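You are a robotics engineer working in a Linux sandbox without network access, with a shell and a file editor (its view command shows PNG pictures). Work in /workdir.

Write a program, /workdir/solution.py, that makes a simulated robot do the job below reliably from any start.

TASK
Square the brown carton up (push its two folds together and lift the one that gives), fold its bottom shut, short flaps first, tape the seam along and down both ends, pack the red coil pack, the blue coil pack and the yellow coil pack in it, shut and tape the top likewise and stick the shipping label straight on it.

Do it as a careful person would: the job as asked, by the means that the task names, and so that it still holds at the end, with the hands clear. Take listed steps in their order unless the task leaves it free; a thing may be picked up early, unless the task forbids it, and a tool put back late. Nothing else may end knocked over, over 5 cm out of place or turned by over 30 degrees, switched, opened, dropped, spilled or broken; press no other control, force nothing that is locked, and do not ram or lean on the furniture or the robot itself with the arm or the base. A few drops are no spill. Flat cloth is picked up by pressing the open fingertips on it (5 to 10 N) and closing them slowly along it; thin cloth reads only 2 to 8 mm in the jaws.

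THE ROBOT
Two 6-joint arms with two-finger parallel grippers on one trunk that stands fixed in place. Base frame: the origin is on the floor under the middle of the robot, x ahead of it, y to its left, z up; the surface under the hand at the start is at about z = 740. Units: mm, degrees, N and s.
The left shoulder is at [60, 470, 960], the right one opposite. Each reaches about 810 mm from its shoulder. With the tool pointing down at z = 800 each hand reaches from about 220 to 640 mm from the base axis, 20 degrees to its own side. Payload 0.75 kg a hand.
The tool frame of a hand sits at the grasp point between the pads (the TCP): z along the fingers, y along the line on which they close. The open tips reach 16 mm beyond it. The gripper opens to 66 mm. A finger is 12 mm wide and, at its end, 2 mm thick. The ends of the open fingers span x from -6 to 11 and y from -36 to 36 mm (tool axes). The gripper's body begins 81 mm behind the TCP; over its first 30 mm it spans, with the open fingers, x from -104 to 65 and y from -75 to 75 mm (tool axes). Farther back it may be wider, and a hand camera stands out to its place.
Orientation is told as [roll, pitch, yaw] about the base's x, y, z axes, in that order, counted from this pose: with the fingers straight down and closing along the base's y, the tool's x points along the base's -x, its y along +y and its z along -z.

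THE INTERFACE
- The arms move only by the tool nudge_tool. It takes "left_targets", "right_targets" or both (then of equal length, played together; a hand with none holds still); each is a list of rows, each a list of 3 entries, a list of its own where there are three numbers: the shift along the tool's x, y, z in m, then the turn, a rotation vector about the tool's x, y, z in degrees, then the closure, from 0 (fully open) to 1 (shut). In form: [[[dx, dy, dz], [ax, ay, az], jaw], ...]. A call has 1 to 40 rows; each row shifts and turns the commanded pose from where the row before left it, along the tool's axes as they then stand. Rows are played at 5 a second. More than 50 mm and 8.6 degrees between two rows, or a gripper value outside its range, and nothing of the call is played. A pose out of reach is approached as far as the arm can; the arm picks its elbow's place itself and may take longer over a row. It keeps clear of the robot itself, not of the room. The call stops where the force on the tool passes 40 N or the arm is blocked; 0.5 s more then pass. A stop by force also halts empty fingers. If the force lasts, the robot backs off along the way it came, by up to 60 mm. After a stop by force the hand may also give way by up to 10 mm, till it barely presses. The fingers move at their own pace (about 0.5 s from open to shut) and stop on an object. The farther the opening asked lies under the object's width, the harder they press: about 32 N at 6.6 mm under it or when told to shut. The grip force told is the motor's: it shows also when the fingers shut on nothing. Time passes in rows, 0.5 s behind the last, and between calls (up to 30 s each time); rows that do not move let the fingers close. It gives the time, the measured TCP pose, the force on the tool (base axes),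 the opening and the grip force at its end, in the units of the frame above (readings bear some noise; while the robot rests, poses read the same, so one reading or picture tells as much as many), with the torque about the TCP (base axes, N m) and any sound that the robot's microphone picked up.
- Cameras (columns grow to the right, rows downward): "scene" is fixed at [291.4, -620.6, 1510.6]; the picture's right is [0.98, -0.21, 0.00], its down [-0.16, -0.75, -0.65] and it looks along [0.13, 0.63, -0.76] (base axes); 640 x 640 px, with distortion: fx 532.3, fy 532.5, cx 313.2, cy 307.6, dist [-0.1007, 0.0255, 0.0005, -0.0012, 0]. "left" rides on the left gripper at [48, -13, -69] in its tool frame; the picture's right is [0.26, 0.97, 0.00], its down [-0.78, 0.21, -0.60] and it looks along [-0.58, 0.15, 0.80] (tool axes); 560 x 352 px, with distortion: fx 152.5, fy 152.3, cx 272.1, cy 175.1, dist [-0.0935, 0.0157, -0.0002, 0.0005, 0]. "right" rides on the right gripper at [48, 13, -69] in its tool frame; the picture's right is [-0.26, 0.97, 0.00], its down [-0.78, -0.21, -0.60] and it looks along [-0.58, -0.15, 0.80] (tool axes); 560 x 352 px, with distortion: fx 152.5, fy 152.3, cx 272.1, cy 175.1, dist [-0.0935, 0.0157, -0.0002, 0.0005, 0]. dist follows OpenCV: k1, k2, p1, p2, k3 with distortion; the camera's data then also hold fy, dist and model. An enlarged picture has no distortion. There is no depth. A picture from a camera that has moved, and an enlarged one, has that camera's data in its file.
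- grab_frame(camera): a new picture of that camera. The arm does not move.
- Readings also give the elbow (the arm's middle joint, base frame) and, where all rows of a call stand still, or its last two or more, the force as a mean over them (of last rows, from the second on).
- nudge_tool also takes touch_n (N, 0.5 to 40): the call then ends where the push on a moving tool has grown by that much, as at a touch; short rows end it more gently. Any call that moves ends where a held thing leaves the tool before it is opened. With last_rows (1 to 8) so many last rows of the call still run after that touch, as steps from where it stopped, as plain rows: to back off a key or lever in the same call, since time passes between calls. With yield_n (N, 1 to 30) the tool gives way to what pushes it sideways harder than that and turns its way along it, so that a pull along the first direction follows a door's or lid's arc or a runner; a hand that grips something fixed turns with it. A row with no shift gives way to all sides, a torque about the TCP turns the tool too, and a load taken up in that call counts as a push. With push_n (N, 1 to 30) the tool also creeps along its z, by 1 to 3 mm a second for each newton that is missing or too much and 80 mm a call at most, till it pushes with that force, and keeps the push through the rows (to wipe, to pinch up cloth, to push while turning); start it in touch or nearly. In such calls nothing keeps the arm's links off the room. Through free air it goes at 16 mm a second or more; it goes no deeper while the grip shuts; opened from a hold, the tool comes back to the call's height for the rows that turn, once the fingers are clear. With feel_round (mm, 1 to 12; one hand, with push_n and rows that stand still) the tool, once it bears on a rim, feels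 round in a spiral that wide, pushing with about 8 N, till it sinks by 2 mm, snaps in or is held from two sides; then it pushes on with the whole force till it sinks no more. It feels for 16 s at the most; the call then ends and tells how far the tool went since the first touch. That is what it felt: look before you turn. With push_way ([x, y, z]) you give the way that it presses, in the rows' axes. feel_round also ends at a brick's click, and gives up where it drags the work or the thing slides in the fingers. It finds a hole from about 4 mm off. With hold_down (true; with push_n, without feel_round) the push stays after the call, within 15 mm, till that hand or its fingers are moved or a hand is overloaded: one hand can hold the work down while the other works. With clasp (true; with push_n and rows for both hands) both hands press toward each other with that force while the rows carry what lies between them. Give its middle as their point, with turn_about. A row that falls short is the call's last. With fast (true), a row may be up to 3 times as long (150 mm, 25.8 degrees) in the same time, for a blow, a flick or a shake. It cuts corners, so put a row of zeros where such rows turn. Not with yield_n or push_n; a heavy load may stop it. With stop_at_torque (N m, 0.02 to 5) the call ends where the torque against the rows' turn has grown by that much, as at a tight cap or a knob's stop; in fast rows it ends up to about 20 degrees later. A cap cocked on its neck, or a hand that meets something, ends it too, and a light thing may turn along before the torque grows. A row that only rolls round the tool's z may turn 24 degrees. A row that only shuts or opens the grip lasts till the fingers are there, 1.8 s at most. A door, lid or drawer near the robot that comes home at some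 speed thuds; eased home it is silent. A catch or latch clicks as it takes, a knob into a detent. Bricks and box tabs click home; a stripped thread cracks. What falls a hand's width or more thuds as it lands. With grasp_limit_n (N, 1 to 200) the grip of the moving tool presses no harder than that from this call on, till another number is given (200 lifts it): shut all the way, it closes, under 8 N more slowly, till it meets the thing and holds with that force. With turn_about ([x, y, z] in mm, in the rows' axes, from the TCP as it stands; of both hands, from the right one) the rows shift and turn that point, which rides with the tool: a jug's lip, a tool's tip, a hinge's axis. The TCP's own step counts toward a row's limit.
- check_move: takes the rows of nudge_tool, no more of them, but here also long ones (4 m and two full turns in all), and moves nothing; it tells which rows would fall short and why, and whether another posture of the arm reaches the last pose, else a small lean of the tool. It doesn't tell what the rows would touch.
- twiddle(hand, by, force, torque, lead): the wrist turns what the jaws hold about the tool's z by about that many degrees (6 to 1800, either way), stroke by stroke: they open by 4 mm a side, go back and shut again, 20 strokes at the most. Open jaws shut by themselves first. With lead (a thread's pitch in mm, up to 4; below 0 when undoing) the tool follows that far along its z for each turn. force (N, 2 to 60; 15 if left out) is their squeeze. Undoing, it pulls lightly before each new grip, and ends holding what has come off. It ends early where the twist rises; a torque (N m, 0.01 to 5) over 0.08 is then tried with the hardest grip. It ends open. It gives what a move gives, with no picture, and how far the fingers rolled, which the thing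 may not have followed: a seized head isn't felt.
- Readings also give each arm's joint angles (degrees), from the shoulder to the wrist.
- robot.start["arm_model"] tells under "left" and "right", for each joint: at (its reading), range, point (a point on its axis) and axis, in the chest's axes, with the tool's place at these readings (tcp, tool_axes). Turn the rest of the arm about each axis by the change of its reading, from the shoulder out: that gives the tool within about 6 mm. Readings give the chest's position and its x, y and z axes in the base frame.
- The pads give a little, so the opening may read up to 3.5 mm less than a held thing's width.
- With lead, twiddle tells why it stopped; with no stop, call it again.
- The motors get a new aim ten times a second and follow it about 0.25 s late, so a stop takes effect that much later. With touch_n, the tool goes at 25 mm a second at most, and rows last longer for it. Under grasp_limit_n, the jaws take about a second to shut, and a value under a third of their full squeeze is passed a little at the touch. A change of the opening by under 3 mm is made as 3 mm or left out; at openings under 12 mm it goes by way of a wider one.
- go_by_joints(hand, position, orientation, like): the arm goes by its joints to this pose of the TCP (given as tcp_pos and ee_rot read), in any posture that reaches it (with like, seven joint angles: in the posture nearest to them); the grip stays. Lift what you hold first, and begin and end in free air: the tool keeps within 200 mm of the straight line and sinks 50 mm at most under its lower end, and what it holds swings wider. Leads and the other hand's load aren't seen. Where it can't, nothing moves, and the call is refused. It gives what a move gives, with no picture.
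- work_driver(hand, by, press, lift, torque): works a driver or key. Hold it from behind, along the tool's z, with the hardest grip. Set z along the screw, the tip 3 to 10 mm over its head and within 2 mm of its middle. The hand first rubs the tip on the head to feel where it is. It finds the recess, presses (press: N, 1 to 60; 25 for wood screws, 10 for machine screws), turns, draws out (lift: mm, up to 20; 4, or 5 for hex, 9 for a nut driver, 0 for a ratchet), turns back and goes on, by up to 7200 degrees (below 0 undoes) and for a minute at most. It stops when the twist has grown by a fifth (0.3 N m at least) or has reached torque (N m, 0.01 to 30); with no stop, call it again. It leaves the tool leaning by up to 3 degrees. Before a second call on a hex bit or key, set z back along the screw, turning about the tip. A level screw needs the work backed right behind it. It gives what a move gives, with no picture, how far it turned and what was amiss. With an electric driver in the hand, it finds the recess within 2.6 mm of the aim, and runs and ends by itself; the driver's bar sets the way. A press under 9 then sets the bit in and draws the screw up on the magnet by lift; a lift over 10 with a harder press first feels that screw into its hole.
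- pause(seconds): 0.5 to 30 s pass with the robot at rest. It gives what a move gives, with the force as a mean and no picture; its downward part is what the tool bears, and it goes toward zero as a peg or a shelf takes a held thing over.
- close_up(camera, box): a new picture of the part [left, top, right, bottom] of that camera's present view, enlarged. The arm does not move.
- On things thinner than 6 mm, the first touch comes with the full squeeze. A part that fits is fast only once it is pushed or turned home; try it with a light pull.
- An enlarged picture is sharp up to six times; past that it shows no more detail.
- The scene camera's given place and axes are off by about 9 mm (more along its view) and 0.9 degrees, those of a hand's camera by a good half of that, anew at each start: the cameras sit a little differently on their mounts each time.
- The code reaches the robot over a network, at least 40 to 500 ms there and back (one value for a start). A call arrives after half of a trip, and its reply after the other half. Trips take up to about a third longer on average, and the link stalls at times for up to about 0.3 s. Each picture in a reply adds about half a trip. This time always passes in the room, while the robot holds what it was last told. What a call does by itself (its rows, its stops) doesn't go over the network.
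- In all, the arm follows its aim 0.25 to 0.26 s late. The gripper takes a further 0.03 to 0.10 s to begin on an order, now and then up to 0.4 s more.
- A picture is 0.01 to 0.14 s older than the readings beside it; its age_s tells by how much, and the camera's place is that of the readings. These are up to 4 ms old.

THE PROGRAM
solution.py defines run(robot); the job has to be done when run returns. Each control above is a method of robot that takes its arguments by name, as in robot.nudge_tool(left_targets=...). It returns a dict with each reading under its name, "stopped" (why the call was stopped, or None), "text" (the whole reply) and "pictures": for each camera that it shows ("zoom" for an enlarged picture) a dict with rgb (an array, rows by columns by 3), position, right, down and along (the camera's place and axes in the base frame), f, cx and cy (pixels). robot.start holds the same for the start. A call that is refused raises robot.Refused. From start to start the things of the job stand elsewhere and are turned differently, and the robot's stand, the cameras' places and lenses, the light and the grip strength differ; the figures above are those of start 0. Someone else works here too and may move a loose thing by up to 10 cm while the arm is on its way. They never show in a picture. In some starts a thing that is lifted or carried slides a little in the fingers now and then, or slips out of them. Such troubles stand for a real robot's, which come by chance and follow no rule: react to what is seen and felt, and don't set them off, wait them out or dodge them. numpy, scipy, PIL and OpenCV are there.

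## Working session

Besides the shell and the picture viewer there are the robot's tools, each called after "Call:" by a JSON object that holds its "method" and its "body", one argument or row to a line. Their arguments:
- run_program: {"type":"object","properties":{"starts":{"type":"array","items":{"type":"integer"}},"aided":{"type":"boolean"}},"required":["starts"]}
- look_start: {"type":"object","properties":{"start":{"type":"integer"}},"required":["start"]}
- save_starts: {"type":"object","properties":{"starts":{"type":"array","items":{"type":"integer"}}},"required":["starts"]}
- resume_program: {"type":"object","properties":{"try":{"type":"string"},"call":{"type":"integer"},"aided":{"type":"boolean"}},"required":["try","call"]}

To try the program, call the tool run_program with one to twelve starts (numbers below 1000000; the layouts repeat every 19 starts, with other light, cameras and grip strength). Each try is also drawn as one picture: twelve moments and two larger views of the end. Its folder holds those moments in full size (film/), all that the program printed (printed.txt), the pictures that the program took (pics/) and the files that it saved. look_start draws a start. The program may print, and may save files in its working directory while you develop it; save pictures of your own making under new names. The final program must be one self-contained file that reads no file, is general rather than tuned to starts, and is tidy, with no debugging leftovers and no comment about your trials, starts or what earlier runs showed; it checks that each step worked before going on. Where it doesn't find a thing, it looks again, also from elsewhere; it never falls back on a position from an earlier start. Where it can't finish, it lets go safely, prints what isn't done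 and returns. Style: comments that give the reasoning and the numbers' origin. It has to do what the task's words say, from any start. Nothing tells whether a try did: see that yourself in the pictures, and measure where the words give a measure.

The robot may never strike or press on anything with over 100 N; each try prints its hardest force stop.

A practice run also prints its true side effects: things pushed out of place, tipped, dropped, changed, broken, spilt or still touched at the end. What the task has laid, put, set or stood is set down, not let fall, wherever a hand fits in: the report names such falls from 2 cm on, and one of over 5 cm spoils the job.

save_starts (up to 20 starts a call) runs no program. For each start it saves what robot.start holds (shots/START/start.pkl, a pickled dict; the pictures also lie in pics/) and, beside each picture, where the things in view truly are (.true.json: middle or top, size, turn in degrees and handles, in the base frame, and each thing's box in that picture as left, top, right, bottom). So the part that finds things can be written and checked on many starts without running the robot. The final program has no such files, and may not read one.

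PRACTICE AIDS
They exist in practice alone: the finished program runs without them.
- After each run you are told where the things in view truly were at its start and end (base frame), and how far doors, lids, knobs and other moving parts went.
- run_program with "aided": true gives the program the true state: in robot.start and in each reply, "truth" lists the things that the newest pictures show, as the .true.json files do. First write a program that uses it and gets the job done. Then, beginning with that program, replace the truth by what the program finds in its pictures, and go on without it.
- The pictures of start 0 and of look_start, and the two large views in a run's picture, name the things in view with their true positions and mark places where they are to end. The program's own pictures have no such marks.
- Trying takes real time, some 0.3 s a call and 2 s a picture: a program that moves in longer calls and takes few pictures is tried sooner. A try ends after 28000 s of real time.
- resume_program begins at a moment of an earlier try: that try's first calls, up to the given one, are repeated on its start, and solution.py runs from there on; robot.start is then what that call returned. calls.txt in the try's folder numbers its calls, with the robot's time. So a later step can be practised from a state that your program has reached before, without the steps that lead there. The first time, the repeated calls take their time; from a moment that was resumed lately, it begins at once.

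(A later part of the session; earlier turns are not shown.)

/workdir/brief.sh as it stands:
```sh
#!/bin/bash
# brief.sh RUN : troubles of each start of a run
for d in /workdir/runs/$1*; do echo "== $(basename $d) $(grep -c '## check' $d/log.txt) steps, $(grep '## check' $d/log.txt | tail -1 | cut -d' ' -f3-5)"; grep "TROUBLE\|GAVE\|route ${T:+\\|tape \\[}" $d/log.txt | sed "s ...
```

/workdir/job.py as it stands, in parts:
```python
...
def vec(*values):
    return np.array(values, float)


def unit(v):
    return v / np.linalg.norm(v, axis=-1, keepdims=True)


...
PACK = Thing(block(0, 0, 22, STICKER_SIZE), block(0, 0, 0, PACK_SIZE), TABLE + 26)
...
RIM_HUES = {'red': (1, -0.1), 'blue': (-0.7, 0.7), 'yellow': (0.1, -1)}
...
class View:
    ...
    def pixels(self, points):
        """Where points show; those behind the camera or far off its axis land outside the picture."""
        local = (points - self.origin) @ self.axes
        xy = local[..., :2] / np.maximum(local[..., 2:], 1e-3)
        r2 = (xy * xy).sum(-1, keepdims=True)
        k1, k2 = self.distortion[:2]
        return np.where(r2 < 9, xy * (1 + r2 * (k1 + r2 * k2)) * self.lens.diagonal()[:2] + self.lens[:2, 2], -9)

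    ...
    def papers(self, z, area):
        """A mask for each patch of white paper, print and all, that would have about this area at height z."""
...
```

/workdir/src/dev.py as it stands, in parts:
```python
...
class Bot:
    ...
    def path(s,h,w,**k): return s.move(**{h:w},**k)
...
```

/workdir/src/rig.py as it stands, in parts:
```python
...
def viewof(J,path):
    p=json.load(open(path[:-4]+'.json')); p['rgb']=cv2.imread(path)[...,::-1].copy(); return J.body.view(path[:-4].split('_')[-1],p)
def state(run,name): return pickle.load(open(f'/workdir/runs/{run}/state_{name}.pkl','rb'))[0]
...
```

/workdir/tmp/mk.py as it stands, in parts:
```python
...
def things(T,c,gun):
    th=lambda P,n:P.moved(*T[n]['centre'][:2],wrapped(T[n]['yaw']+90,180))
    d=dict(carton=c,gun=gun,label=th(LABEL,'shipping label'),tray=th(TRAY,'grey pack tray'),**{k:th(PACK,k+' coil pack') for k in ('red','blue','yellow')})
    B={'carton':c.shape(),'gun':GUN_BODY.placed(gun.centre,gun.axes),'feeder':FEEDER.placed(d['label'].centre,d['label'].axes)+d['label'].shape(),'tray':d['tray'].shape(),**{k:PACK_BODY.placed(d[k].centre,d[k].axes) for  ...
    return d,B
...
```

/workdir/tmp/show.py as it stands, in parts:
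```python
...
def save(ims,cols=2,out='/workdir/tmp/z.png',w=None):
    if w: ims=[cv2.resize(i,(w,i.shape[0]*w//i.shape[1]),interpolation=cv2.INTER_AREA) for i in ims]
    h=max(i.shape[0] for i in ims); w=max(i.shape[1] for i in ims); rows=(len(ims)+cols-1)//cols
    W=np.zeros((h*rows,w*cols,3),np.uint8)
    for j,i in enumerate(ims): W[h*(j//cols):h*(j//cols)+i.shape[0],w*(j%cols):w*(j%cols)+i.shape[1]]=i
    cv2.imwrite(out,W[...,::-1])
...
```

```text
truly, at the start (base frame, mm): brown carton middle [388.0, -130.0, 742.0], turned -100.0 degrees; red coil pack middle [411.0, 126.0, 766.0], turned 87.0 degrees; brown carton inside top [344.0, -122.0, 818.0], turned -100.0 degrees; blue coil pack middle [418.0, 214.0, 766.0], turned 85.0 degrees; yellow coil pack middle [425.0, 302.0, 766.0], turned 88.0 degrees; shipping label middle [605.0, -367.0, 815.0], turned -87.0 degrees; brown carton back wall middle [363.0, -278.0, 751.0], turned to 178.0 degrees (shut 90.0, open 0.0); brown carton back bottom flap middle [276.0, -263.0, 751.0], turned to 0.0 degrees (shut 90.0, open 0.0); brown carton left wall middle [394.0, -95.0, 748.0], turned to 2.0 degrees (shut 90.0, open 0.0); brown carton front bottom flap middle [301.0, -115.0, 742.0], turned to 0.0 degrees (shut 90.0, open 0.0); brown carton right wall middle [357.0, -313.0, 744.0], turned to 2.0 degrees (shut 90.0, open 0.0); brown carton back top flap middle [451.0, -292.0, 751.0], turned to 0.0 degrees (shut 90.0, open 0.0); brown carton left bottom flap middle [310.0, -81.0, 748.0], turned to 0.0 degrees (shut 90.0, open 0.0); brown carton right bottom flap middle [274.0, -298.0, 744.0], turned to -0.0 degrees (shut 90.0, open 0.0); brown carton front top flap middle [476.0, -145.0, 742.0], turned to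 0.0 degrees (shut 90.0, open 0.0); brown carton left top flap middle [478.0, -109.0, 748.0], turned to 0.0 degrees (shut 90.0, open 0.0)
truly, at the end (base frame, mm): brown carton middle [443.0, -119.0, 792.0], turned -35.0 degrees; shipping label middle [382.0, -214.0, 845.0], turned 55.0 degrees; brown carton back top flap middle [378.0, -214.0, 843.0], turned to 90.3 degrees (shut 90.0, open 0.0); brown carton right top flap middle [460.0, -225.0, 839.0], turned to 89.9 degrees (shut 90.0, open 0.0); brown carton back wall middle [356.0, -245.0, 792.0], turned to 90.3 degrees (shut 90.0, open 0.0); brown carton front top flap middle [422.0, -151.0, 843.0], turned to 90.2 degrees (shut 90.0, open 0.0); brown carton left top flap middle [339.0, -140.0, 839.0], turned to 89.9 degrees (shut 90.0, open 0.0); brown carton right wall middle [491.0, -247.0, 792.0], turned to 89.7 degrees (shut 90.0, open 0.0); grey pack tray middle [418.0, 214.0, 747.0], turned 86.0 degrees; brown carton left wall middle [308.0, -118.0, 792.0], turned to 89.7 degrees (shut 90.0, open 0.0); blue work shirt middle [626.0, 288.0, 784.0], its own corners (two of the hem, then the upper outer ends) [[533.0, 280.0, 743.0], [636.0, 305.0, 742.0], [545.0, 164.0, 752.0], [558.0, 347.0, 741.0]], the middle of its top edge [734.0, 256.0, 745.0], 12% lying open; label feeder middle [631.0, -366.0, 777.0], turned -87.0 degrees; red tape gun middle [356.0, -549.0, 769.0], turned -90.0 degrees
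truly, parts that move: brown carton back wall turns from 90 (shut) to 0 (open) degrees: 178 at the start, 45 to 178 on the way, 90.3 at the end; brown carton back bottom flap turns from 90 (shut) to 0 (open) degrees: 0 at the start, 0 to 90.3 on the way, 90 at the end; brown carton left wall turns from 90 (shut) to 0 (open) degrees: 2 at the start, 2 to 135 on the way, 89.7 at the end; brown carton front bottom flap turns from 90 (shut) to 0 (open) degrees: 0 at the start, -1.4 to 90.3 on the way, 90 at the end; brown carton right wall turns from 90 (shut) to 0 (open) degrees: 2 at the start, 2 to 135 on the way, 89.7 at the end; brown carton back top flap turns from 90 (shut) to 0 (open) degrees: 0 at the start, -1.3 to 90.3 on the way, 90.3 at the end; brown carton left bottom flap turns from 90 (shut) to 0 (open) degrees: 0 at the start, 0 to 126.4 on the way, 89.7 at the end; brown carton right bottom flap turns from 90 (shut) to 0 (open) degrees: -0 at the start, -0 to 126.2 on the way, 89.7 at the end
pack the red pack: the fingers missed the red pack

start 1020: the program ran to its end; ended at 1647 s after 767 calls; force stops 0; side effects: yellow coil pack was let fall 2 cm into its place; picture: runs/105_start1020/film.png
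truly, at the start (base frame, mm): brown carton middle [407.0, -40.0, 742.0], turned -97.0 degrees; red coil pack middle [354.0, 327.0, 766.0], turned -93.0 degrees; brown carton inside top [362.0, -34.0, 818.0], turned -97.0 degrees; blue coil pack middle [347.0, 239.0, 766.0], turned -95.0 degrees; yellow coil pack middle [341.0, 152.0, 766.0], turned -92.0 degrees; shipping label middle [568.0, -321.0, 815.0], turned -94.0 degrees; grey pack tray middle [347.0, 239.0, 747.0], turned -94.0 degrees; brown carton back bottom flap middle [300.0, -177.0, 751.0], turned to 0.0 degrees (shut 90.0, open 0.0); brown carton back wall middle [388.0, -189.0, 751.0], turned to 178.0 degrees (shut 90.0, open 0.0); brown carton left bottom flap middle [327.0, 6.0, 748.0], turned to 0.0 degrees (shut 90.0, open 0.0); brown carton left wall middle [411.0, -5.0, 748.0], turned to 2.0 degrees (shut 90.0, open 0.0); brown carton front bottom flap middle [318.0, -29.0, 742.0], turned to 0.0 degrees (shut 90.0, open 0.0); brown carton back top flap middle [476.0, -200.0, 751.0], turned to 0.0 degrees (shut 90.0, open 0.0); blue work shirt middle [576.0, 338.0, 784.0], its own corners (two of the hem, then the upper outer ends) [[483.0, 330.0, 743.0], [586.0, 355.0, 742.0], [495.0, 214.0, 752.0], [508.0, 397.0, 741.0]], the middle of its top edge [684.0, 306.0, 745.0], 12% lying open; brown carton left top flap middle [495.0, -16.0, 748.0], turned to 0.0 degrees (shut 90.0, open 0.0); brown carton front top flap middle [495.0, -51.0, 742.0], turned to 0.0 degrees (shut 90.0, open 0.0)
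truly, at the end (base frame, mm): shipping label middle [387.0, -106.0, 845.0], turned 0.0 degrees; brown carton right top flap middle [423.0, -183.0, 839.0], turned to 89.9 degrees (shut 90.0, open 0.0); brown carton right wall middle [423.0, -222.0, 792.0], turned to 89.7 degrees (shut 90.0, open 0.0); brown carton back top flap middle [384.0, -110.0, 843.0], turned to 90.2 degrees (shut 90.0, open 0.0); brown carton front top flap middle [461.0, -109.0, 843.0], turned to 90.2 degrees (shut 90.0, open 0.0); blue work shirt middle [576.0, 338.0, 784.0], its own corners (two of the hem, then the upper outer ends) [[483.0, 330.0, 743.0], [586.0, 355.0, 742.0], [495.0, 214.0, 752.0], [508.0, 397.0, 741.0]], the middle of its top edge [684.0, 306.0, 745.0], 12% lying open; grey pack tray middle [347.0, 239.0, 747.0], turned -94.0 degrees; brown carton back wall middle [346.0, -111.0, 792.0], turned to 90.3 degrees (shut 90.0, open 0.0); label feeder middle [594.0, -323.0, 777.0], turned -94.0 degrees; brown carton left top flap middle [422.0, -36.0, 839.0], turned to 89.9 degrees (shut 90.0, open 0.0); red tape gun middle [318.0, -517.0, 769.0], turned -93.0 degrees; grey work shirt middle [588.0, -571.0, 786.0], its own corners (two of the hem, then the upper outer ends) [[683.0, -613.0, 742.0], [654.0, -595.0, 741.0], [685.0, -532.0, 770.0], [683.0, -544.0, 744.0]], the middle of its top edge [530.0, -549.0, 820.0], 12% lying open; brown carton left wall middle [422.0, 2.0, 792.0], turned to 89.7 degrees (shut 90.0, open 0.0)
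truly, parts that move: brown carton back bottom flap turns from 90 (shut) to 0 (open) degrees: 0 at the start, -0.4 to 90.3 on the way, 90 at the end; brown carton back wall turns from 90 (shut) to 0 (open) degrees: 178 at the start, 45 to 178 on the way, 90.3 at the end; brown carton left bottom flap turns from 90 (shut) to 0 (open) degrees: 0 at the start, 0 to 126.9 on the way, 89.7 at the end; brown carton left wall turns from 90 (shut) to 0 (open) degrees: 2 at the start, 2 to 135 on the way, 89.7 at the end; brown carton front bottom flap turns from 90 (shut) to 0 (open) degrees: 0 at the start, -1.3 to 90.3 on the way, 90 at the end; brown carton back top flap turns from 90 (shut) to 0 (open) degrees: 0 at the start, -1.9 to 90.4 on the way, 90.2 at the end; brown carton left top flap turns from 90 (shut) to 0 (open) degrees: 0 at the start, -0.3 to 126.8 on the way, 89.9 at the end; brown carton front top flap turns from 90 (shut) to 0 (open) degrees: 0 at the start, -2.2 to 90.3 on the way, 90.2 at the end

start 1021: the program ran to its end; ended at 1738 s after 835 calls; force stops 0; side effects: none; picture: runs/105_start1021/film.png
truly, at the start (base frame, mm): brown carton middle [472.0, -173.0, 742.0], turned -104.0 degrees; red coil pack middle [475.0, 210.0, 766.0], turned -95.0 degrees; brown carton inside top [429.0, -163.0, 818.0], turned -104.0 degrees; blue coil pack middle [465.0, 122.0, 766.0], turned -97.0 degrees; yellow coil pack middle [455.0, 35.0, 766.0], turned -94.0 degrees; shipping label middle [682.0, -325.0, 815.0], turned -75.0 degrees; brown carton back top flap middle [523.0, -340.0, 751.0], turned to 0.0 degrees (shut 90.0, open 0.0); brown carton back wall middle [437.0, -319.0, 751.0], turned to 178.0 degrees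 (shut 90.0, open 0.0); brown carton back bottom flap middle [351.0, -298.0, 751.0], turned to 0.0 degrees (shut 90.0, open 0.0); brown carton front top flap middle [559.0, -194.0, 742.0], turned to 0.0 degrees (shut 90.0, open 0.0); label feeder middle [708.0, -318.0, 777.0], turned -75.0 degrees; brown carton left top flap middle [563.0, -159.0, 748.0], turned to 0.0 degrees (shut 90.0, open 0.0); brown carton left wall middle [481.0, -139.0, 748.0], turned to 2.0 degrees (shut 90.0, open 0.0); brown carton front bottom flap middle [386.0, -152.0, 742.0], turned to 0.0 degrees (shut 90.0, open 0.0); grey pack tray middle [465.0, 122.0, 747.0], turned -96.0 degrees; brown carton left bottom flap middle [398.0, -119.0, 748.0], turned to 0.0 degrees (shut 90.0, open 0.0)
truly, at the end (base frame, mm): brown carton middle [480.0, -116.0, 792.0], turned -38.0 degrees; shipping label middle [416.0, -204.0, 845.0], turned 53.0 degrees; brown carton back top flap middle [409.0, -208.0, 843.0], turned to 90.2 degrees (shut 90.0, open 0.0); brown carton right top flap middle [490.0, -223.0, 839.0], turned to 89.9 degrees (shut 90.0, open 0.0); brown carton back wall middle [386.0, -238.0, 792.0], turned to 90.4 degrees (shut 90.0, open 0.0); brown carton front top flap middle [456.0, -146.0, 843.0], turned to 90.2 degrees (shut 90.0, open 0.0); brown carton left top flap middle [375.0, -131.0, 839.0], turned to 89.9 degrees (shut 90.0, open 0.0); brown carton left wall middle [344.0, -108.0, 792.0], turned to 89.6 degrees (shut 90.0, open 0.0); grey pack tray middle [465.0, 122.0, 747.0], turned -96.0 degrees; blue work shirt middle [676.0, 238.0, 784.0], its own corners (two of the hem, then the upper outer ends) [[583.0, 230.0, 743.0], [686.0, 255.0, 742.0], [595.0, 114.0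, 752.0], [608.0, 297.0, 741.0]], the middle of its top edge [784.0, 206.0, 745.0], 12% lying open; label feeder middle [708.0, -318.0, 777.0], turned -75.0 degrees; red tape gun middle [488.0, -610.0, 769.0], turned -83.0 degrees
truly, parts that move: brown carton back top flap turns from 90 (shut) to 0 (open) degrees: 0 at the start, -2.4 to 90.3 on the way, 90.2 at the end; brown carton back wall turns from 90 (shut) to 0 (open) degrees: 178 at the start, 45 to 178 on the way, 90.4 at the end; brown carton back bottom flap turns from 90 (shut) to 0 (open) degrees: 0 at the start, -0.4 to 90.3 on the way, 90 at the end; brown carton front top flap turns from 90 (shut) to 0 (open) degrees: 0 at the start, -1.1 to 90.3 on the way, 90.2 at the end; brown carton left top flap turns from 90 (shut) to 0 (open) degrees: 0 at the start, 0 to 126.8 on the way, 89.9 at the end; brown carton left wall turns from 90 (shut) to 0 (open) degrees: 2 at the start, 2 to 135 on the way, 89.6 at the end; brown carton front bottom flap turns from 90 (shut) to 0 (open) degrees: 0 at the start, -2.5 to 90.3 on the way, 90 at the end; brown carton left bottom flap turns from 90 (shut) to 0 (open) degrees: 0 at the start, 0 to 126.7 on the way, 89.7 at the end
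fold the bottom's long flaps: a long flap is not creased

start 1022: the program ran to its end; ended at 1198 s after 499 calls; force stops 0; side effects: none; picture: runs/105_start1022/film.png
truly, at the start (base frame, mm): brown carton middle [369.0, -75.0, 742.0], turned -90.0 degrees; red coil pack middle [349.0, 328.0, 766.0], turned -89.0 degrees; brown carton inside top [324.0, -75.0, 818.0], turned -90.0 degrees; blue coil pack middle [349.0, 240.0, 766.0], turned -91.0 degrees; yellow coil pack middle [349.0, 152.0, 766.0], turned -88.0 degrees; shipping label middle [583.0, -285.0, 815.0], turned -90.0 degrees; brown carton left wall middle [369.0, -40.0, 748.0], turned to 2.0 degrees (shut 90.0, open 0.0); brown carton left bottom flap middle [284.0, -40.0, 748.0], turned to 0.0 degrees (shut 90.0, open 0.0); brown carton front bottom flap middle [280.0, -75.0, 742.0], turned to 0.0 degrees (shut 90.0, open 0.0); brown carton left top flap middle [454.0, -40.0, 748.0], turned to 0.0 degrees (shut 90.0, open 0.0); brown carton front top flap middle [458.0, -75.0, 742.0], turned to 0.0 degrees (shut 90.0, open 0.0); brown carton back wall middle [369.0, -225.0, 751.0], turned to 178.0 degrees (shut 90.0, open 0.0); grey pack tray middle [349.0, 240.0, 747.0], turned -90.0 degrees; brown carton back bottom flap middle [280.0, -225.0, 751.0], turned to 0.0 degrees (shut 90.0, open 0.0); brown carton back top flap middle [458.0, -225.0, 751.0], turned to 0.0 degrees (shut 90.0, open 0.0); blue work shirt middle [576.0, 338.0, 784.0], its own corners (two of the hem, then the upper outer ends) [[483.0, 330.0, 743.0], [586.0, 355.0, 742.0], [495.0, 214.0, 752.0], [508.0, 397.0, 741.0]], the middle of its top edge [684.0, 306.0, 745.0], 12% lying open
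truly, at the end (base frame, mm): brown carton middle [477.0, -140.0, 792.0], turned -90.0 degrees; red coil pack middle [408.0, -138.0, 766.0], turned -90.0 degrees; brown carton inside top [401.0, -140.0, 748.0], turned -90.0 degrees; blue coil pack middle [349.0, 240.0, 766.0], turned -91.0 degrees; yellow coil pack middle [349.0, 152.0, 766.0], turned -88.0 degrees; shipping label middle [583.0, -285.0, 815.0], turned -90.0 degrees; brown carton right top flap middle [402.0, -252.0, 877.0], turned to -0.0 degrees (shut 90.0, open 0.0); brown carton back top flap middle [324.0, -141.0, 881.0], turned to 0.9 degrees (shut 90.0, open 0.0); brown carton front top flap middle [477.0, -140.0, 881.0], turned to 0.7 degrees (shut 90.0, open 0.0); brown carton right wall middle [401.0, -252.0, 792.0], turned to 89.9 degrees (shut 90.0, open 0.0); blue work shirt middle [576.0, 338.0, 784.0], its own corners (two of the hem, then the upper outer ends) [[483.0, 330.0, 743.0], [586.0, 355.0, 742.0], [495.0, 214.0, 752.0], [508.0, 397.0, 741.0]], the middle of its top edge [684.0, 306.0, 745.0], 12% lying open; grey pack tray middle [349.0, 240.0, 747.0], turned -90.0 degrees; brown carton right bottom flap middle [401.0, -214.0, 745.0], turned to 89.8 degrees (shut 90.0, open 0.0); brown carton back wall middle [324.0, -141.0, 792.0], turned to 90.1 degrees (shut 90.0, open 0.0); brown carton left top flap middle [400.0, -29.0, 877.0], turned to 0.3 degrees (shut 90.0, open 0.0); label feeder middle [609.0, -285.0, 777.0], turned -90.0 degrees
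truly, parts that move: brown carton left wall turns from 90 (shut) to 0 (open) degrees: 2 at the start, 2 to 135 on the way, 89.9 at the end; brown carton left bottom flap turns from 90 (shut) to 0 (open) degrees: 0 at the start, 0 to 126.8 on the way, 89.8 at the end; brown carton front bottom flap turns from 90 (shut) to 0 (open) degrees: 0 at the start, -1.3 to 90.3 on the way, 90.1 at the end; brown carton left top flap turns from 90 (shut) to 0 (open) degrees: 0 at the start, 0 to 0.4 on the way, 0.3 at the end; brown carton front top flap turns from 90 (shut) to 0 (open) degrees: 0 at the start, -0.7 to 2.3 on the way, 0.7 at the end; brown carton back wall turns from 90 (shut) to 0 (open) degrees: 178 at the start, 45 to 178 on the way, 90.1 at the end; brown carton back bottom flap turns from 90 (shut) to 0 (open) degrees: 0 at the start, 0 to 90.3 on the way, 90 at the end; brown carton back top flap turns from 90 (shut) to 0 (open) degrees: 0 at the start, -1.4 to 1 on the way, 0.9 at the end
pack the blue pack: the blue is not to be seen
pack the blue pack: the blue is not to be seen
pack the blue pack: the blue is not to be seen
pack the blue pack: the blue is not to be seen
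pack the blue pack: the blue is not to be seen

start 1023: the program ran to its end; ended at 1581 s after 741 calls; force stops 0; side effects: none; picture: runs/105_start1023/film.png
truly, at the start (base frame, mm): brown carton middle [369.0, -25.0, 742.0], turned -90.0 degrees; red coil pack middle [349.0, 378.0, 766.0], turned -89.0 degrees; brown carton inside top [324.0, -25.0, 818.0], turned -90.0 degrees; blue coil pack middle [349.0, 290.0, 766.0], turned -91.0 degrees; yellow coil pack middle [349.0, 202.0, 766.0], turned -88.0 degrees; shipping label middle [583.0, -235.0, 815.0], turned -90.0 degrees; brown carton left bottom flap middle [284.0, 10.0, 748.0], turned to 0.0 degrees (shut 90.0, open 0.0); grey pack tray middle [349.0, 290.0, 747.0], turned -90.0 degrees; brown carton front bottom flap middle [280.0, -25.0, 742.0], turned to 0.0 degrees (shut 90.0, open 0.0); brown carton left wall middle [369.0, 10.0, 748.0], turned to 2.0 degrees (shut 90.0, open 0.0); brown carton back bottom flap middle [280.0, -175.0, 751.0], turned to 0.0 degrees (shut 90.0, open 0.0); brown carton back wall middle [369.0, -175.0, 751.0], turned to 178.0 degrees (shut 90.0, open 0.0); brown carton right bottom flap middle [284.0, -210.0, 744.0], turned to -0.0 degrees (shut 90.0, open 0.0); brown carton right wall middle [369.0, -210.0, 744.0], turned to 2.0 degrees (shut 90.0, open 0.0); brown carton left top flap middle [454.0, 10.0, 748.0], turned to 0.0 degrees (shut 90.0, open 0.0); brown carton front top flap middle [458.0, -25.0, 742.0], turned to 0.0 degrees (shut 90.0, open 0.0)
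truly, at the end (base frame, mm): brown carton middle [425.0, -15.0, 792.0], turned -49.0 degrees; shipping label middle [343.0, -91.0, 845.0], turned 40.0 degrees; brown carton right top flap middle [415.0, -122.0, 839.0], turned to 89.9 degrees (shut 90.0, open 0.0); grey pack tray middle [349.0, 290.0, 747.0], turned -90.0 degrees; brown carton right wall middle [440.0, -151.0, 792.0], turned to 89.7 degrees (shut 90.0, open 0.0); brown carton back top flap middle [338.0, -91.0, 843.0], turned to 90.2 degrees (shut 90.0, open 0.0); red tape gun middle [351.0, -454.0, 769.0], turned -88.0 degrees; blue work shirt middle [576.0, 388.0, 784.0], its own corners (two of the hem, then the upper outer ends) [[483.0, 380.0, 743.0], [586.0, 405.0, 742.0], [495.0, 264.0, 752.0], [508.0, 447.0, 741.0]], the middle of its top edge [684.0, 356.0, 745.0], 12% lying open; brown carton back wall middle [309.0, -116.0, 792.0], turned to 90.3 degrees (shut 90.0, open 0.0); brown carton front top flap middle [396.0, -40.0, 843.0], turned to 90.2 degrees (shut 90.0, open 0.0); label feeder middle [609.0, -235.0, 777.0], turned -90.0 degrees; grey work shirt middle [588.0, -521.0, 786.0], its own corners (two of the hem, then the upper outer ends) [[683.0, -563.0, 742.0], [654.0, -545.0, 741.0], [685.0, -482.0, 770.0], [683.0, -494.0, 744.0]], the middle of its top edge [530.0, -499.0, 820.0], 12% lying open; brown carton left top flap middle [319.0, -10.0, 839.0], turned to 89.9 degrees (shut 90.0, open 0.0); brown carton left wall middle [294.0, 19.0, 792.0], turned to 89.7 degrees (shut 90.0, open 0.0)
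truly, parts that move: brown carton left bottom flap turns from 90 (shut) to 0 (open) degrees: 0 at the start, 0 to 126.8 on the way, 89.7 at the end; brown carton front bottom flap turns from 90 (shut) to 0 (open) degrees: 0 at the start, -1.2 to 90.4 on the way, 90 at the end; brown carton left wall turns from 90 (shut) to 0 (open) degrees: 2 at the start, 2 to 135 on the way, 89.7 at the end; brown carton back bottom flap turns from 90 (shut) to 0 (open) degrees: 0 at the start, 0 to 90.3 on the way, 90 at the end; brown carton back wall turns from 90 (shut) to 0 (open) degrees: 178 at the start, 45 to 178 on the way, 90.3 at the end; brown carton right bottom flap turns from 90 (shut) to 0 (open) degrees: -0 at the start, -0 to 126.2 on the way, 89.7 at the end; brown carton right wall turns from 90 (shut) to 0 (open) degrees: 2 at the start, 2 to 135 on the way, 89.7 at the end; brown carton left top flap turns from 90 (shut) to 0 (open) degrees: 0 at the start, 0 to 126.7 on the way, 89.9 at the end

start 1024: the program ran to its end; ended at 1590 s after 762 calls; force stops 0; side effects: none; picture: runs/105_start1024/film.png
truly, at the start (base frame, mm): brown carton middle [369.0, -75.0, 742.0], turned -90.0 degrees; red coil pack middle [349.0, 328.0, 766.0], turned -88.0 degrees; brown carton inside top [324.0, -75.0, 818.0], turned -90.0 degrees; blue coil pack middle [349.0, 240.0, 766.0], turned -91.0 degrees; yellow coil pack middle [349.0, 152.0, 766.0], turned -88.0 degrees; shipping label middle [583.0, -285.0, 815.0], turned -90.0 degrees; brown carton left wall middle [369.0, -40.0, 748.0], turned to 2.0 degrees (shut 90.0, open 0.0); grey pack tray middle [349.0, 240.0, 747.0], turned -90.0 degrees; brown carton left bottom flap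 middle [284.0, -40.0, 748.0], turned to 0.0 degrees (shut 90.0, open 0.0); brown carton front bottom flap middle [280.0, -75.0, 742.0], turned to 0.0 degrees (shut 90.0, open 0.0); brown carton back wall middle [369.0, -225.0, 751.0], turned to 178.0 degrees (shut 90.0, open 0.0); brown carton back bottom flap middle [280.0, -225.0, 751.0], turned to 0.0 degrees (shut 90.0, open 0.0); brown carton left top flap middle [454.0, -40.0, 748.0], turned to 0.0 degrees (shut 90.0, open 0.0); brown carton front top flap middle [458.0, -75.0, 742.0], turned to 0.0 degrees (shut 90.0, open 0.0); brown carton right wall middle [369.0, -260.0, 744.0], turned to 2.0 degrees (shut 90.0, open 0.0); brown carton back top flap middle [458.0, -225.0, 751.0], turned to 0.0 degrees (shut 90.0, open 0.0)
truly, at the end (base frame, mm): brown carton middle [485.0, -85.0, 792.0], turned -89.0 degrees; shipping label middle [374.0, -86.0, 845.0], turned -1.0 degrees; brown carton right top flap middle [409.0, -160.0, 839.0], turned to 89.8 degrees (shut 90.0, open 0.0); brown carton right wall middle [410.0, -198.0, 792.0], turned to 89.7 degrees (shut 90.0, open 0.0); brown carton back top flap middle [369.0, -87.0, 843.0], turned to 90.1 degrees (shut 90.0, open 0.0); blue work shirt middle [575.0, 338.0, 784.0], its own corners (two of the hem, then the upper outer ends) [[483.0, 330.0, 743.0], [586.0, 356.0, 742.0], [495.0, 214.0, 752.0], [508.0, 397.0, 741.0]], the middle of its top edge [684.0, 307.0, 745.0], 12% lying open; brown carton front top flap middle [447.0, -85.0, 843.0], turned to 90.1 degrees (shut 90.0, open 0.0); grey pack tray middle [349.0, 240.0, 747.0], turned -90.0 degrees; label feeder middle [609.0, -285.0, 777.0], turned -90.0 degrees; red tape gun middle [348.0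, -504.0, 769.0], turned -89.0 degrees; brown carton back wall middle [331.0, -88.0, 792.0], turned to 90.3 degrees (shut 90.0, open 0.0); brown carton left top flap middle [407.0, -13.0, 839.0], turned to 89.8 degrees (shut 90.0, open 0.0); brown carton left wall middle [406.0, 26.0, 792.0], turned to 89.7 degrees (shut 90.0, open 0.0); grey work shirt middle [588.0, -571.0, 786.0], its own corners (two of the hem, then the upper outer ends) [[683.0, -612.0, 742.0], [654.0, -595.0, 741.0], [685.0, -531.0, 770.0], [683.0, -544.0, 744.0]], the middle of its top edge [530.0, -549.0, 820.0], 12% lying open
truly, parts that move: brown carton left wall turns from 90 (shut) to 0 (open) degrees: 2 at the start, 2 to 135 on the way, 89.7 at the end; brown carton left bottom flap turns from 90 (shut) to 0 (open) degrees: 0 at the start, 0 to 127 on the way, 89.7 at the end; brown carton front bottom flap turns from 90 (shut) to 0 (open) degrees: 0 at the start, -1.2 to 90.4 on the way, 90 at the end; brown carton back wall turns from 90 (shut) to 0 (open) degrees: 178 at the start, 45 to 178 on the way, 90.3 at the end; brown carton back bottom flap turns from 90 (shut) to 0 (open) degrees: 0 at the start, 0 to 90.3 on the way, 90 at the end; brown carton left top flap turns from 90 (shut) to 0 (open) degrees: 0 at the start, 0 to 126.7 on the way, 89.8 at the end; brown carton front top flap turns from 90 (shut) to 0 (open) degrees: 0 at the start, -0.8 to 90.3 on the way, 90.1 at the end; brown carton right wall turns from 90 (shut) to 0 (open) degrees: 2 at the start, 2 to 135 on the way, 89.7 at the end

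start 1025: the program ran to its end; ended at 1825 s after 777 calls; force stops 0; side effects: none; picture: runs/105_start1025/film.png
truly, at the start (base frame, mm): brown carton middle [369.0, -25.0, 742.0], turned -90.0 degrees; red coil pack middle [349.0, 378.0, 766.0], turned -89.0 degrees; brown carton inside top [324.0, -25.0, 818.0], turned -90.0 degrees; blue coil pack middle [349.0, 290.0, 766.0], turned -91.0 degrees; yellow coil pack middle [349.0, 202.0, 766.0], turned -88.0 degrees; shipping label middle [583.0, -235.0, 815.0], turned -90.0 degrees; brown carton left bottom flap middle [284.0, 10.0, 748.0], turned to 0.0 degrees (shut 90.0, open 0.0); brown carton front bottom flap middle [280.0, -25.0, 742.0], turned to 0.0 degrees (shut 90.0, open 0.0); brown carton left wall middle [369.0, 10.0, 748.0], turned to 2.0 degrees (shut 90.0, open 0.0); brown carton back bottom flap middle [280.0, -175.0, 751.0], turned to 0.0 degrees (shut 90.0, open 0.0); brown carton back wall middle [369.0, -175.0, 751.0], turned to 178.0 degrees (shut 90.0, open 0.0); brown carton left top flap middle [454.0, 10.0, 748.0], turned to 0.0 degrees (shut 90.0, open 0.0); brown carton front top flap middle [458.0, -25.0, 742.0], turned to 0.0 degrees (shut 90.0, open 0.0); brown carton back top flap middle [458.0, -175.0, 751.0], turned to 0.0 degrees (shut 90.0, open 0.0); grey pack tray middle [349.0, 290.0, 747.0], turned -90.0 degrees; label feeder middle [609.0, -235.0, 777.0], turned -90.0 degrees
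truly, at the end (base frame, mm): brown carton middle [463.0, -29.0, 792.0], turned -71.0 degrees; shipping label middle [358.0, -66.0, 845.0], turned 17.0 degrees; brown carton right top flap middle [414.0, -124.0, 839.0], turned to 89.8 degrees (shut 90.0, open 0.0); brown carton right wall middle [426.0, -160.0, 792.0], turned to 89.7 degrees (shut 90.0, open 0.0); grey pack tray middle [349.0, 290.0, 747.0], turned -90.0 degrees; blue work shirt middle [576.0, 388.0, 784.0], its own corners (two of the hem, then the upper outer ends) [[483.0, 380.0, 743.0], [586.0, 405.0, 742.0], [495.0, 264.0, 752.0], [508.0, 447.0, 741.0]], the middle of its top edge [684.0, 356.0, 745.0], 12% lying open; red tape gun middle [348.0, -454.0, 769.0], turned -90.0 degrees; brown carton back top flap middle [354.0, -66.0, 843.0], turned to 90.1 degrees (shut 90.0, open 0.0); brown carton front top flap middle [427.0, -41.0, 843.0], turned to 90.1 degrees (shut 90.0, open 0.0); label feeder middle [609.0, -235.0, 777.0], turned -90.0 degrees; brown carton back wall middle [318.0, -79.0, 792.0], turned to 90.3 degrees (shut 90.0, open 0.0); brown carton left top flap middle [367.0, 16.0, 839.0], turned to 89.8 degrees (shut 90.0, open 0.0); grey work shirt middle [588.0, -521.0, 786.0], its own corners (two of the hem, then the upper outer ends) [[683.0, -563.0, 742.0], [654.0, -545.0, 741.0], [685.0, -482.0, 770.0], [683.0, -494.0, 744.0]], the middle of its top edge [530.0, -499.0, 820.0], 12% lying open; brown carton left wall middle [354.0, 52.0, 792.0], turned to 89.7 degrees (shut 90.0, open 0.0)
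truly, parts that move: brown carton left bottom flap turns from 90 (shut) to 0 (open) degrees: 0 at the start, 0 to 126.5 on the way, 89.7 at the end; brown carton front bottom flap turns from 90 (shut) to 0 (open) degrees: 0 at the start, -1.2 to 90.3 on the way, 90 at the end; brown carton left wall turns from 90 (shut) to 0 (open) degrees: 2 at the start, 2 to 135 on the way, 89.7 at the end; brown carton back bottom flap turns from 90 (shut) to 0 (open) degrees: 0 at the start, 0 to 90.3 on the way, 90 at the end; brown carton back wall turns from 90 (shut) to 0 (open) degrees: 178 at the start, 45 to 178 on the way, 90.3 at the end; brown carton left top flap turns from 90 (shut) to 0 (open) degrees: 0 at the start, 0 to 127.1 on the way, 89.8 at the end; brown carton front top flap turns from 90 (shut) to 0 (open) degrees: 0 at the start, -1.1 to 90.3 on the way, 90.1 at the end; brown carton back top flap turns from 90 (shut) to 0 (open) degrees: 0 at the start, -1.4 to 90.3 on the way, 90.1 at the end
tape the bottom: stopped in row 6 (right hand): the held thing left the tool; the commanded pose is now the measured one
```

```bash
cd /workdir; sed -i 's/grep "TROUBLE\\|GAVE\\|!!\\|route \\|tape \\\["/grep "TROUBLE\\|GAVE\\|route ${T:+\\\\|tape \\\\[}"/; s/| cut -c1-\${W:-260}/| sed "s\/the force on the tool passed its limit\/\/; s\/(the readings are from after the stop)\/\/; s\/; the commanded pose is now the measured one\/\/" | cut -c1-${W:-260}/' brief.sh; W=200 ./brief.sh 105
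```

```text
== 105_start1009 20 steps, s20 call 882
[80] TROUBLE square the carton up: stopped in row 4 (left hand):  at 40 N  ['square1830', 'move1018', 'play1000', 'call967']
[108] TROUBLE square the carton up: stopped in row 5 (left hand):  at 40 N  ['square1830', 'move1018', 'play1000', 'call967']
[207] TROUBLE fold the bottom's short flaps: a short flap is not creased ['crease1922']
[491] TROUBLE pack the blue pack: stopped in row 5 (left hand): the held thing left the tool ['pack2159', 'take_pack2130', 'go1021', 'move1018', 'play1000', 'call967']
== 105_start1012 9 steps, s9 call 329
[362] TROUBLE pack the red pack: a pack has not gone down ['pack2164', 'set_pack_down2140']
  route right [ 40.  30.  89. -15.  44.  41.] {'carton': (12, 3), 'all': (12, 3)} 36
  route right [22.  2. 88.  0. 90. 22.] {} 36
  route right [22.  2. 88.  0. 90. 22.] {} 36
  route right [ 67.  37.  78. -29.  57.  81.] {'all': (18, 5)} 36
[423] TROUBLE pack the red pack: the red has been moved ['pack2161', 'take_pack2119', 'approach1743']
[458] TROUBLE pack the red pack: the red is not to be seen ['pack2161', 'take_pack2118', 'locate1659']
GAVE UP pack the red pack
== 105_start1015 20 steps, s20 call 796
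== 105_start1017 20 steps, s20 call 728
== 105_start1018 20 steps, s20 call 701
== 105_start1019 20 steps, s20 call 735
[350] TROUBLE pack the red pack: the fingers missed the red pack ['pack2161', 'take_pack2125']
== 105_start1020 20 steps, s20 call 767
== 105_start1021 20 steps, s20 call 835
[226] TROUBLE fold the bottom's long flaps: a long flap is not creased ['fold1968']
== 105_start1022 10 steps, s10 call 407
[415] TROUBLE pack the blue pack: the blue is not to be seen ['pack2159', 'take_pack2118', 'locate1659']
[433] TROUBLE pack the blue pack: the blue is not to be seen ['pack2159', 'take_pack2118', 'locate1659']
[451] TROUBLE pack the blue pack: the blue is not to be seen ['pack2159', 'take_pack2118', 'locate1659']
[469] TROUBLE pack the blue pack: the blue is not to be seen ['pack2159', 'take_pack2118', 'locate1659']
[487] TROUBLE pack the blue pack: the blue is not to be seen ['pack2159', 'take_pack2118', 'locate1659']
GAVE UP pack the blue pack
== 105_start1023 20 steps, s20 call 741
== 105_start1024 20 steps, s20 call 762
== 105_start1025 20 steps, s20 call 777
[236] TROUBLE tape the bottom: stopped in row 6 (right hand): the held thing left the tool ['seal2078', 'take_gun2015', 'go1021', 'move1018', 'play1000', 'call967']
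```

```bash
cd /workdir
sed -n '/checkpoint s8/,$p' runs/105_start1012/log.txt | cut -c1-170 | head -24; sed -n '/checkpoint s9/,$p' runs/105_start1022/log.txt | cut -c1-120 | head -16;  grep "blue" runs/105_start1022/log.txt | head -3; ls runs/105_start1012/film
```

```text
## checkpoint s8 call 311 t None
[329] seen (453.0,-161.5) -81.1 w90 f[2 1 1 2] 0.98 d [ 3. -1.] true [ 452.7 -162.4  792. ] -80.6 lb90 rb90 bb90 lt0 rt0 bt0 Ft0 lw90
## checkpoint s9 call 329 t None
~ pack  19
[331] find red coil pack 130 (424,306,2) [ 2.7  0.  -0.1]
[336] find red coil pack 8 (421,306,3) [-0.4  0.1  0.5]
[347] find red coil pack 130 (319,-3,-2) [-4.  -2.2 -1.3]
[352] find red coil pack 8 (321,-1,-1) [-1.6 -0.5 -0.6]
[362] force [ 5. 30.] ['attempt2257', 'pack2164']
[362] TROUBLE pack the red pack: a pack has not gone down ['pack2164', 'set_pack_down2140']
[362] recover
  route right [ 40.  30.  89. -15.  44.  41.] {'carton': (12, 3), 'all': (12, 3)} 36
  route right [22.  2. 88.  0. 90. 22.] {} 36
[365] recover
[377] seen (480.0,-158.0) -81.2 w90 f[ 0  1 20 -8] 0.96 d [27.  3.] true [ 478.7 -157.3  792. ] -81.1 rb90 lb90 bb90 rt0 lt0 bt25 Ft-10 lw90
  route right [22.  2. 88.  0. 90. 22.] {} 36
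  route right [ 67.  37.  78. -29.  57.  81.] {'all': (18, 5)} 36
[377] recover
[387] seen (479.3,-157.8) -81.2 w90 f[ 0  2 22 -9] 0.98 d [-1.  0.] true [ 478.7 -157.3  792. ] -81.1 rb90 lb90 bb90 lt0 rt0 bt25 Ft-10 lw90
[412] seen (499.6,-139.7) -95.2 w90 f[ 2  4 25 -7] 0.92 d [23. -2.] true [ 500.1 -139.1  792. ] -94.7 lb90 rb90 Fb90 lt0 rt0 bt25 Ft-10 lw90
~ pack 500,-140,-95 5
[414] find red coil pack 130 None 
[418] find red coil pack 200 None 
[420] find red coil pack 200 (340,-13,-26) [-10.8  -3.9 -25.6]
## checkpoint s9 call 366 t None
~ pack  15
[368] find red coil pack 130 (354,326,1) [ 1.1 -0.7  0.6]
[373] find red coil pack 8 (352,329,1) [-1.   1.8  0.5]
[384] find red coil pack 130 (277,27,-1) [-3.6 -0.5 -0.4]
[389] find red coil pack 8 (281,27,-0) [ 0.  -0.2  0.2]
[407] seen (403.9,-141.0) -89.5 w90 f[2 1 1 3] 0.96 d [ 2. -1.] true [ 402.9 -141.   792. ] -89.9 rb90 lb90 rt0 lt0 bt1 
## checkpoint s10 call 407 t None
~ pack  15
[409] find blue coil pack 130 None 
[411] find blue coil pack 200 None 
[413] find blue coil pack 200 None 
[415] find blue coil pack 200 None 
[415] TROUBLE pack the blue pack: the blue is not to be seen ['pack2159', 'take_pack2118', 'locate1659']
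[415] recover
[425] seen (403.8,-140.4) -89.8 w91 f[3 1 1 3] 0.99 d [-0.  1.] true [ 402.9 -141.   792. ] -89.9 rb90 lb90 rt0 lt0 bt1 
[409] find blue coil pack 130 None 
[411] find blue coil pack 200 None 
[413] find blue coil pack 200 None 
00_0s.png
01_53s.png
02_108s.png
03_170s.png
04_278s.png
05_378s.png
06_552s.png
07_682s.png
08_773s.png
09_875s.png
10_997s.png
11_1153s.png
```

```bash
cd /workdir; sed -n 352,378p runs/105_start1012/calls.txt | tr '\n' ';'; echo; ls runs/105_start1012/pics | grep png | tail -52 | tr '\n' ' '; cat runs/105_start1012/pics/$(ls runs/105_start1012/pics | grep json | tail -1) | cut -c1-400
```

```text
352 875.2 s grab_frame;353 877.2 s nudge_tool;354 879.2 s nudge_tool;355 881.1 s nudge_tool;356 883.1 s nudge_tool;357 884.3 s nudge_tool;358 888.5 s nudge_tool;359 888.8 s grab_frame;360 889.3 s grab_frame;361 893.1 s nudge_tool;362 895.1 s nudge_tool;363 897.0 s nudge_tool;364 898.0 s go_by_joints;365 899.2 s nudge_tool;366 903.0 s go_by_joints;367 904.8 s nudge_tool;368 905.9 s go_by_joints;369 907.1 s nudge_tool;370 908.3 s go_by_joints;371 912.5 s nudge_tool;372 918.6 s nudge_tool;373 918.9 s grab_frame;374 921.5 s nudge_tool;375 921.8 s grab_frame;376 924.4 s nudge_tool;377 924.7 s grab_frame;378 928.5 s go_by_joints;
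340_scene.png 349_right.png 351_right.png 355_left.png 359_left.png 360_right.png 361_scene.png 370_right.png 372_right.png 374_left.png 377_left.png 380_left.png 381_scene.png 382_left.png 393_right.png 396_right.png 397_scene.png 398_right.png 405_right.png 406_scene.png 419_left.png 421_left.png 423_left.png 430_left.png 432_left.png 434_left.png 446_left.png 447_right.png 448_scene.png 456_right.png 458_right.png 460_left.png 462_right.png 466_right.png 468_right.png 471_right.png 478_right.png 480_right.png 482_left.png 485_left.png 486_right.png 487_scene.png 495_right.png 497_right.png 499_left.png 501_right.png 503_right.png 505_right.png 507_right.png 514_right.png 517_right.png 519_left.png {"position": [456.2, 143.8, 1085.9], "right": [-0.3807, 0.6453, -0.6622], "down": [0.7685, 0.6191, 0.1614], "along": [0.5142, -0.4476, -0.7316], "f": 152.5, "cx": 272.1, "cy": 175.1, "fy": 152.3, "dist": [-0.0935, 0.0157, -0.0002, 0.0005, 0], "model": "radial", "age_s": 0.063}
```

```bash
cd /workdir; cat > tmp/pics.py <<'P'
"""pics.py RUN name[:x0,y0,x1,y1] ... -> tmp/z.png"""
import sys,glob
from PIL import Image,ImageDraw
d=sorted(glob.glob(f'/workdir/runs/{sys.argv[1]}*'))[0]; ims=[]
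for a in sys.argv[2:]:
    n,*b=a.split(':'); f=(glob.glob(f'{d}/pics/{n}*.png')+glob.glob(f'{d}/film/{n}*.png'))[0]; im=Image.open(f).convert('RGB')
    if b: im=im.crop([int(v) for v in b[0].split(',')])
    im=im.resize((im.width*352//im.height,352),Image.LANCZOS); ImageDraw.Draw(im).text((2,2),n,fill='red'); ims.append(im)
rows=[[]]
for im in ims:
    if sum(i.width for i in rows[-1])+im.width>1250: rows.append([])
    rows[-1].append(im)
o=Image.new('RGB',(max(sum(i.width for i in r) for r in rows),352*len(rows)))
for y,r in enumerate(rows):
    x=0
    for im in r: o.paste(im,(x,352*y)); x+=im.width
o.save('/workdir/tmp/z.png')
P
python3 tmp/pics.py 105_start1012 398_right 405_right 397_scene:160,120,480,440 406_scene:160,120,480,440 448_scene:160,120,480,440
```

```text
(no output)
```

View /workdir/tmp/z.png

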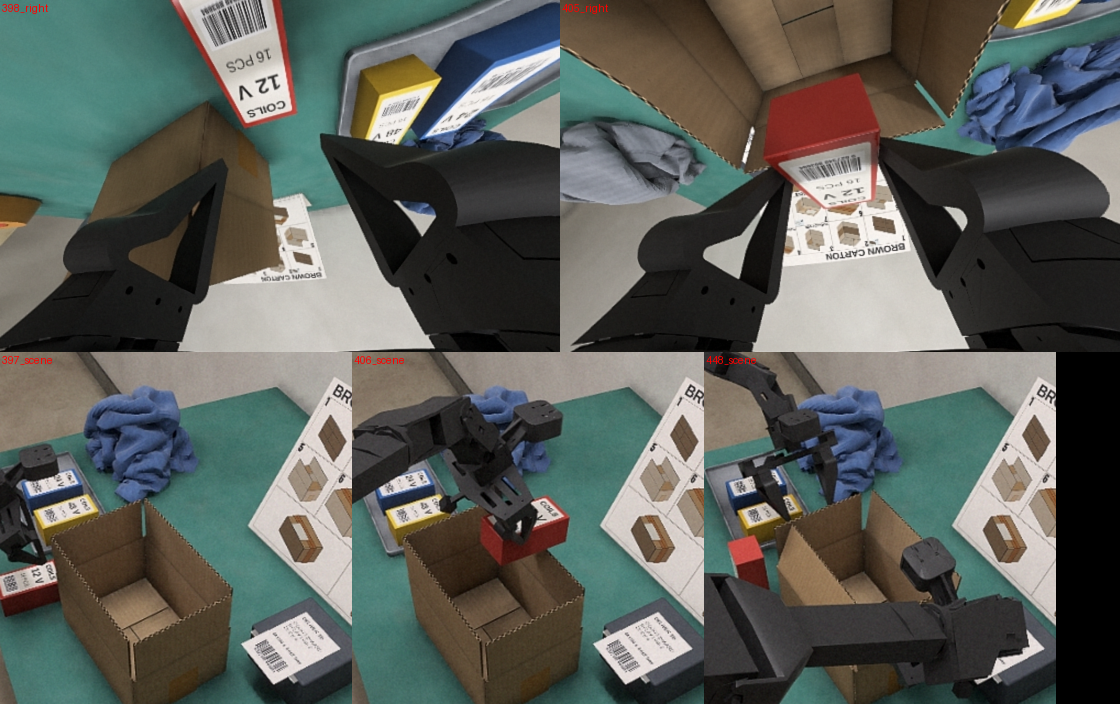

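```bash
cd /workdir; grep -B4 -A9 "TROUBLE" runs/105_start1019/log.txt | cut -c1-130; grep "find.*pack" runs/105_start1009/log.txt | cut -c1-90 | sed -n 5,9p;  ls runs/105_start1022/pics | grep left.png | sed -n '/^4[5-7]/p' | tr '\n' ' '; python3 - <<'P'
import sys; sys.path.insert(0,'/workdir/src')
from rig import *
J=state('105_start1022','s10'); print({k:(round(t.x),round(t.y),round(t.yaw)) for k,t in J.things.items()},J.body.casts)
P
```

```text
[329] find red coil pack 8 (419,129,-3) [ 3.2  0.8 -0.3]
[340] find red coil pack 130 None 
[342] find red coil pack 200 (323,16,16) [-5.8 -1.3  0.7]
[347] find red coil pack 8 (328,18,15) [-0.7  0.3 -0.2]
[350] TROUBLE pack the red pack: the fingers missed the red pack ['pack2161', 'take_pack2125']
[350] recover
[363] seen (454.3,-159.9) -80.0 w90 f[1 0 0 1] 0.92 d [-0.  0.] true [ 454.1 -160.5  792. ] -79.4 lb90 rb90 lt0 rt0 bt1 Ft0 lw90
~ pack  19
[365] find red coil pack 130 (377,30,12) [-2.3 -2.9 -0.6]
[370] find red coil pack 8 (379,33,12) [-0.2  0.  -0.2]
[388] seen (454.3,-160.1) -80.0 w90 f[1 0 0 2] 0.95 d [ 0. -0.] true [ 454.1 -160.5  792. ] -79.4 rb90 lb90 rt0 lt0 bt1 Ft1 lw90
## checkpoint s10 call 388 t None
~ pack  19
[390] find blue coil pack 130 (422,219,-5) [ 0.8  1.9 -1.1]
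[456] find red coil pack 8 (311,16,-16) [-1.5 -1.3  0.5]
[476] find blue coil pack 130 None 
[478] find blue coil pack 200 None 
[480] find blue coil pack 200 None 
[482] find blue coil pack 200 (412,176,-17) [-0.6 -0.6  0. ]
454_left.png 456_left.png 458_left.png 460_left.png 462_left.png 473_left.png 475_left.png 477_left.png 479_left.png {'carton': (404, -141, -90), 'gun': (344, -544, -48), 'label': (586, -287, 0), 'red': (277, 27, -1), 'blue': (346, 239, 0), 'yellow': (354, 153, 2), 'tray': (353, 244, -1)} {'scene': array([-0. ,  0.1]), 'right': array([-0. ,  0.1]), 'left': array([-0. ,  0.1])}
```

```bash
cd /workdir; cat > tmp/pm.py <<'P'
import sys; sys.path.insert(0,'/workdir/src')
from rig import *
J=state(sys.argv[1],'s9'); col=sys.argv[2]; ims=[]
for n in sys.argv[3:]:
    v=viewof(J,glob.glob(f'/workdir/runs/{sys.argv[1]}/pics/{n}*.png')[0])
    u=v.pixels(J.things[col].centre).astype(int); pale=(np.abs(v.hues)<0.28).all(2)
    along=v.hues@unit(vec(*RIM_HUES[col])); tinted=along>np.maximum(0.8*np.linalg.norm(v.hues,axis=2),0.14)
    P=list(v.papers(PACK.z+22,88*46)); print(n,u,[(int(p.sum()),round(tinted[ndimage.binary_dilation(p,iterations=2)&~p].mean(),2)) for p in P],'light',v.light[u[1]-3:u[1]+3,u[0]-3:u[0]+3].max().round(2),'hue',v.hues[u[1],u[0]])
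    m=np.uint8(np.dstack([pale&(v.light>1.3),pale&(v.light>.85),tinted]))*255
    for im in (v.rgb,m): ims.append(cv2.resize(np.pad(im,((60,60),(60,60),(0,0)))[u[1]:u[1]+120,u[0]:u[0]+120],(300,300),interpolation=cv2.INTER_NEAREST))
save(ims,4)
P
python3 tmp/pm.py 105_start1022 blue 456_ 458_ 460_ 462_
```

```text
456_ [262  99] [(1187, np.float64(0.0)), (1204, np.float64(0.0))] light 2.0 hue [ 0.  -0.1]
458_ [263  98] [(1028, np.float64(0.0)), (1037, np.float64(0.0)), (4642, np.float64(0.0))] light 2.22 hue [ 0.  -0.1]
460_ [267 101] [(278, np.float64(0.0)), (128, np.float64(0.0)), (723, np.float64(0.0)), (394, np.float64(0.0)), (240, np.float64(0.0)), (723, np.float64(0.0)), (903, np.float64(0.0))] light 2.57 hue [ 0.  -0.1]
462_ [261  98] [(403, np.float64(0.0)), (1177, np.float64(0.0)), (538, np.float64(0.0)), (1177, np.float64(0.0)), (383, np.float64(0.0))] light 2.06 hue [ 0.  -0.1]
```

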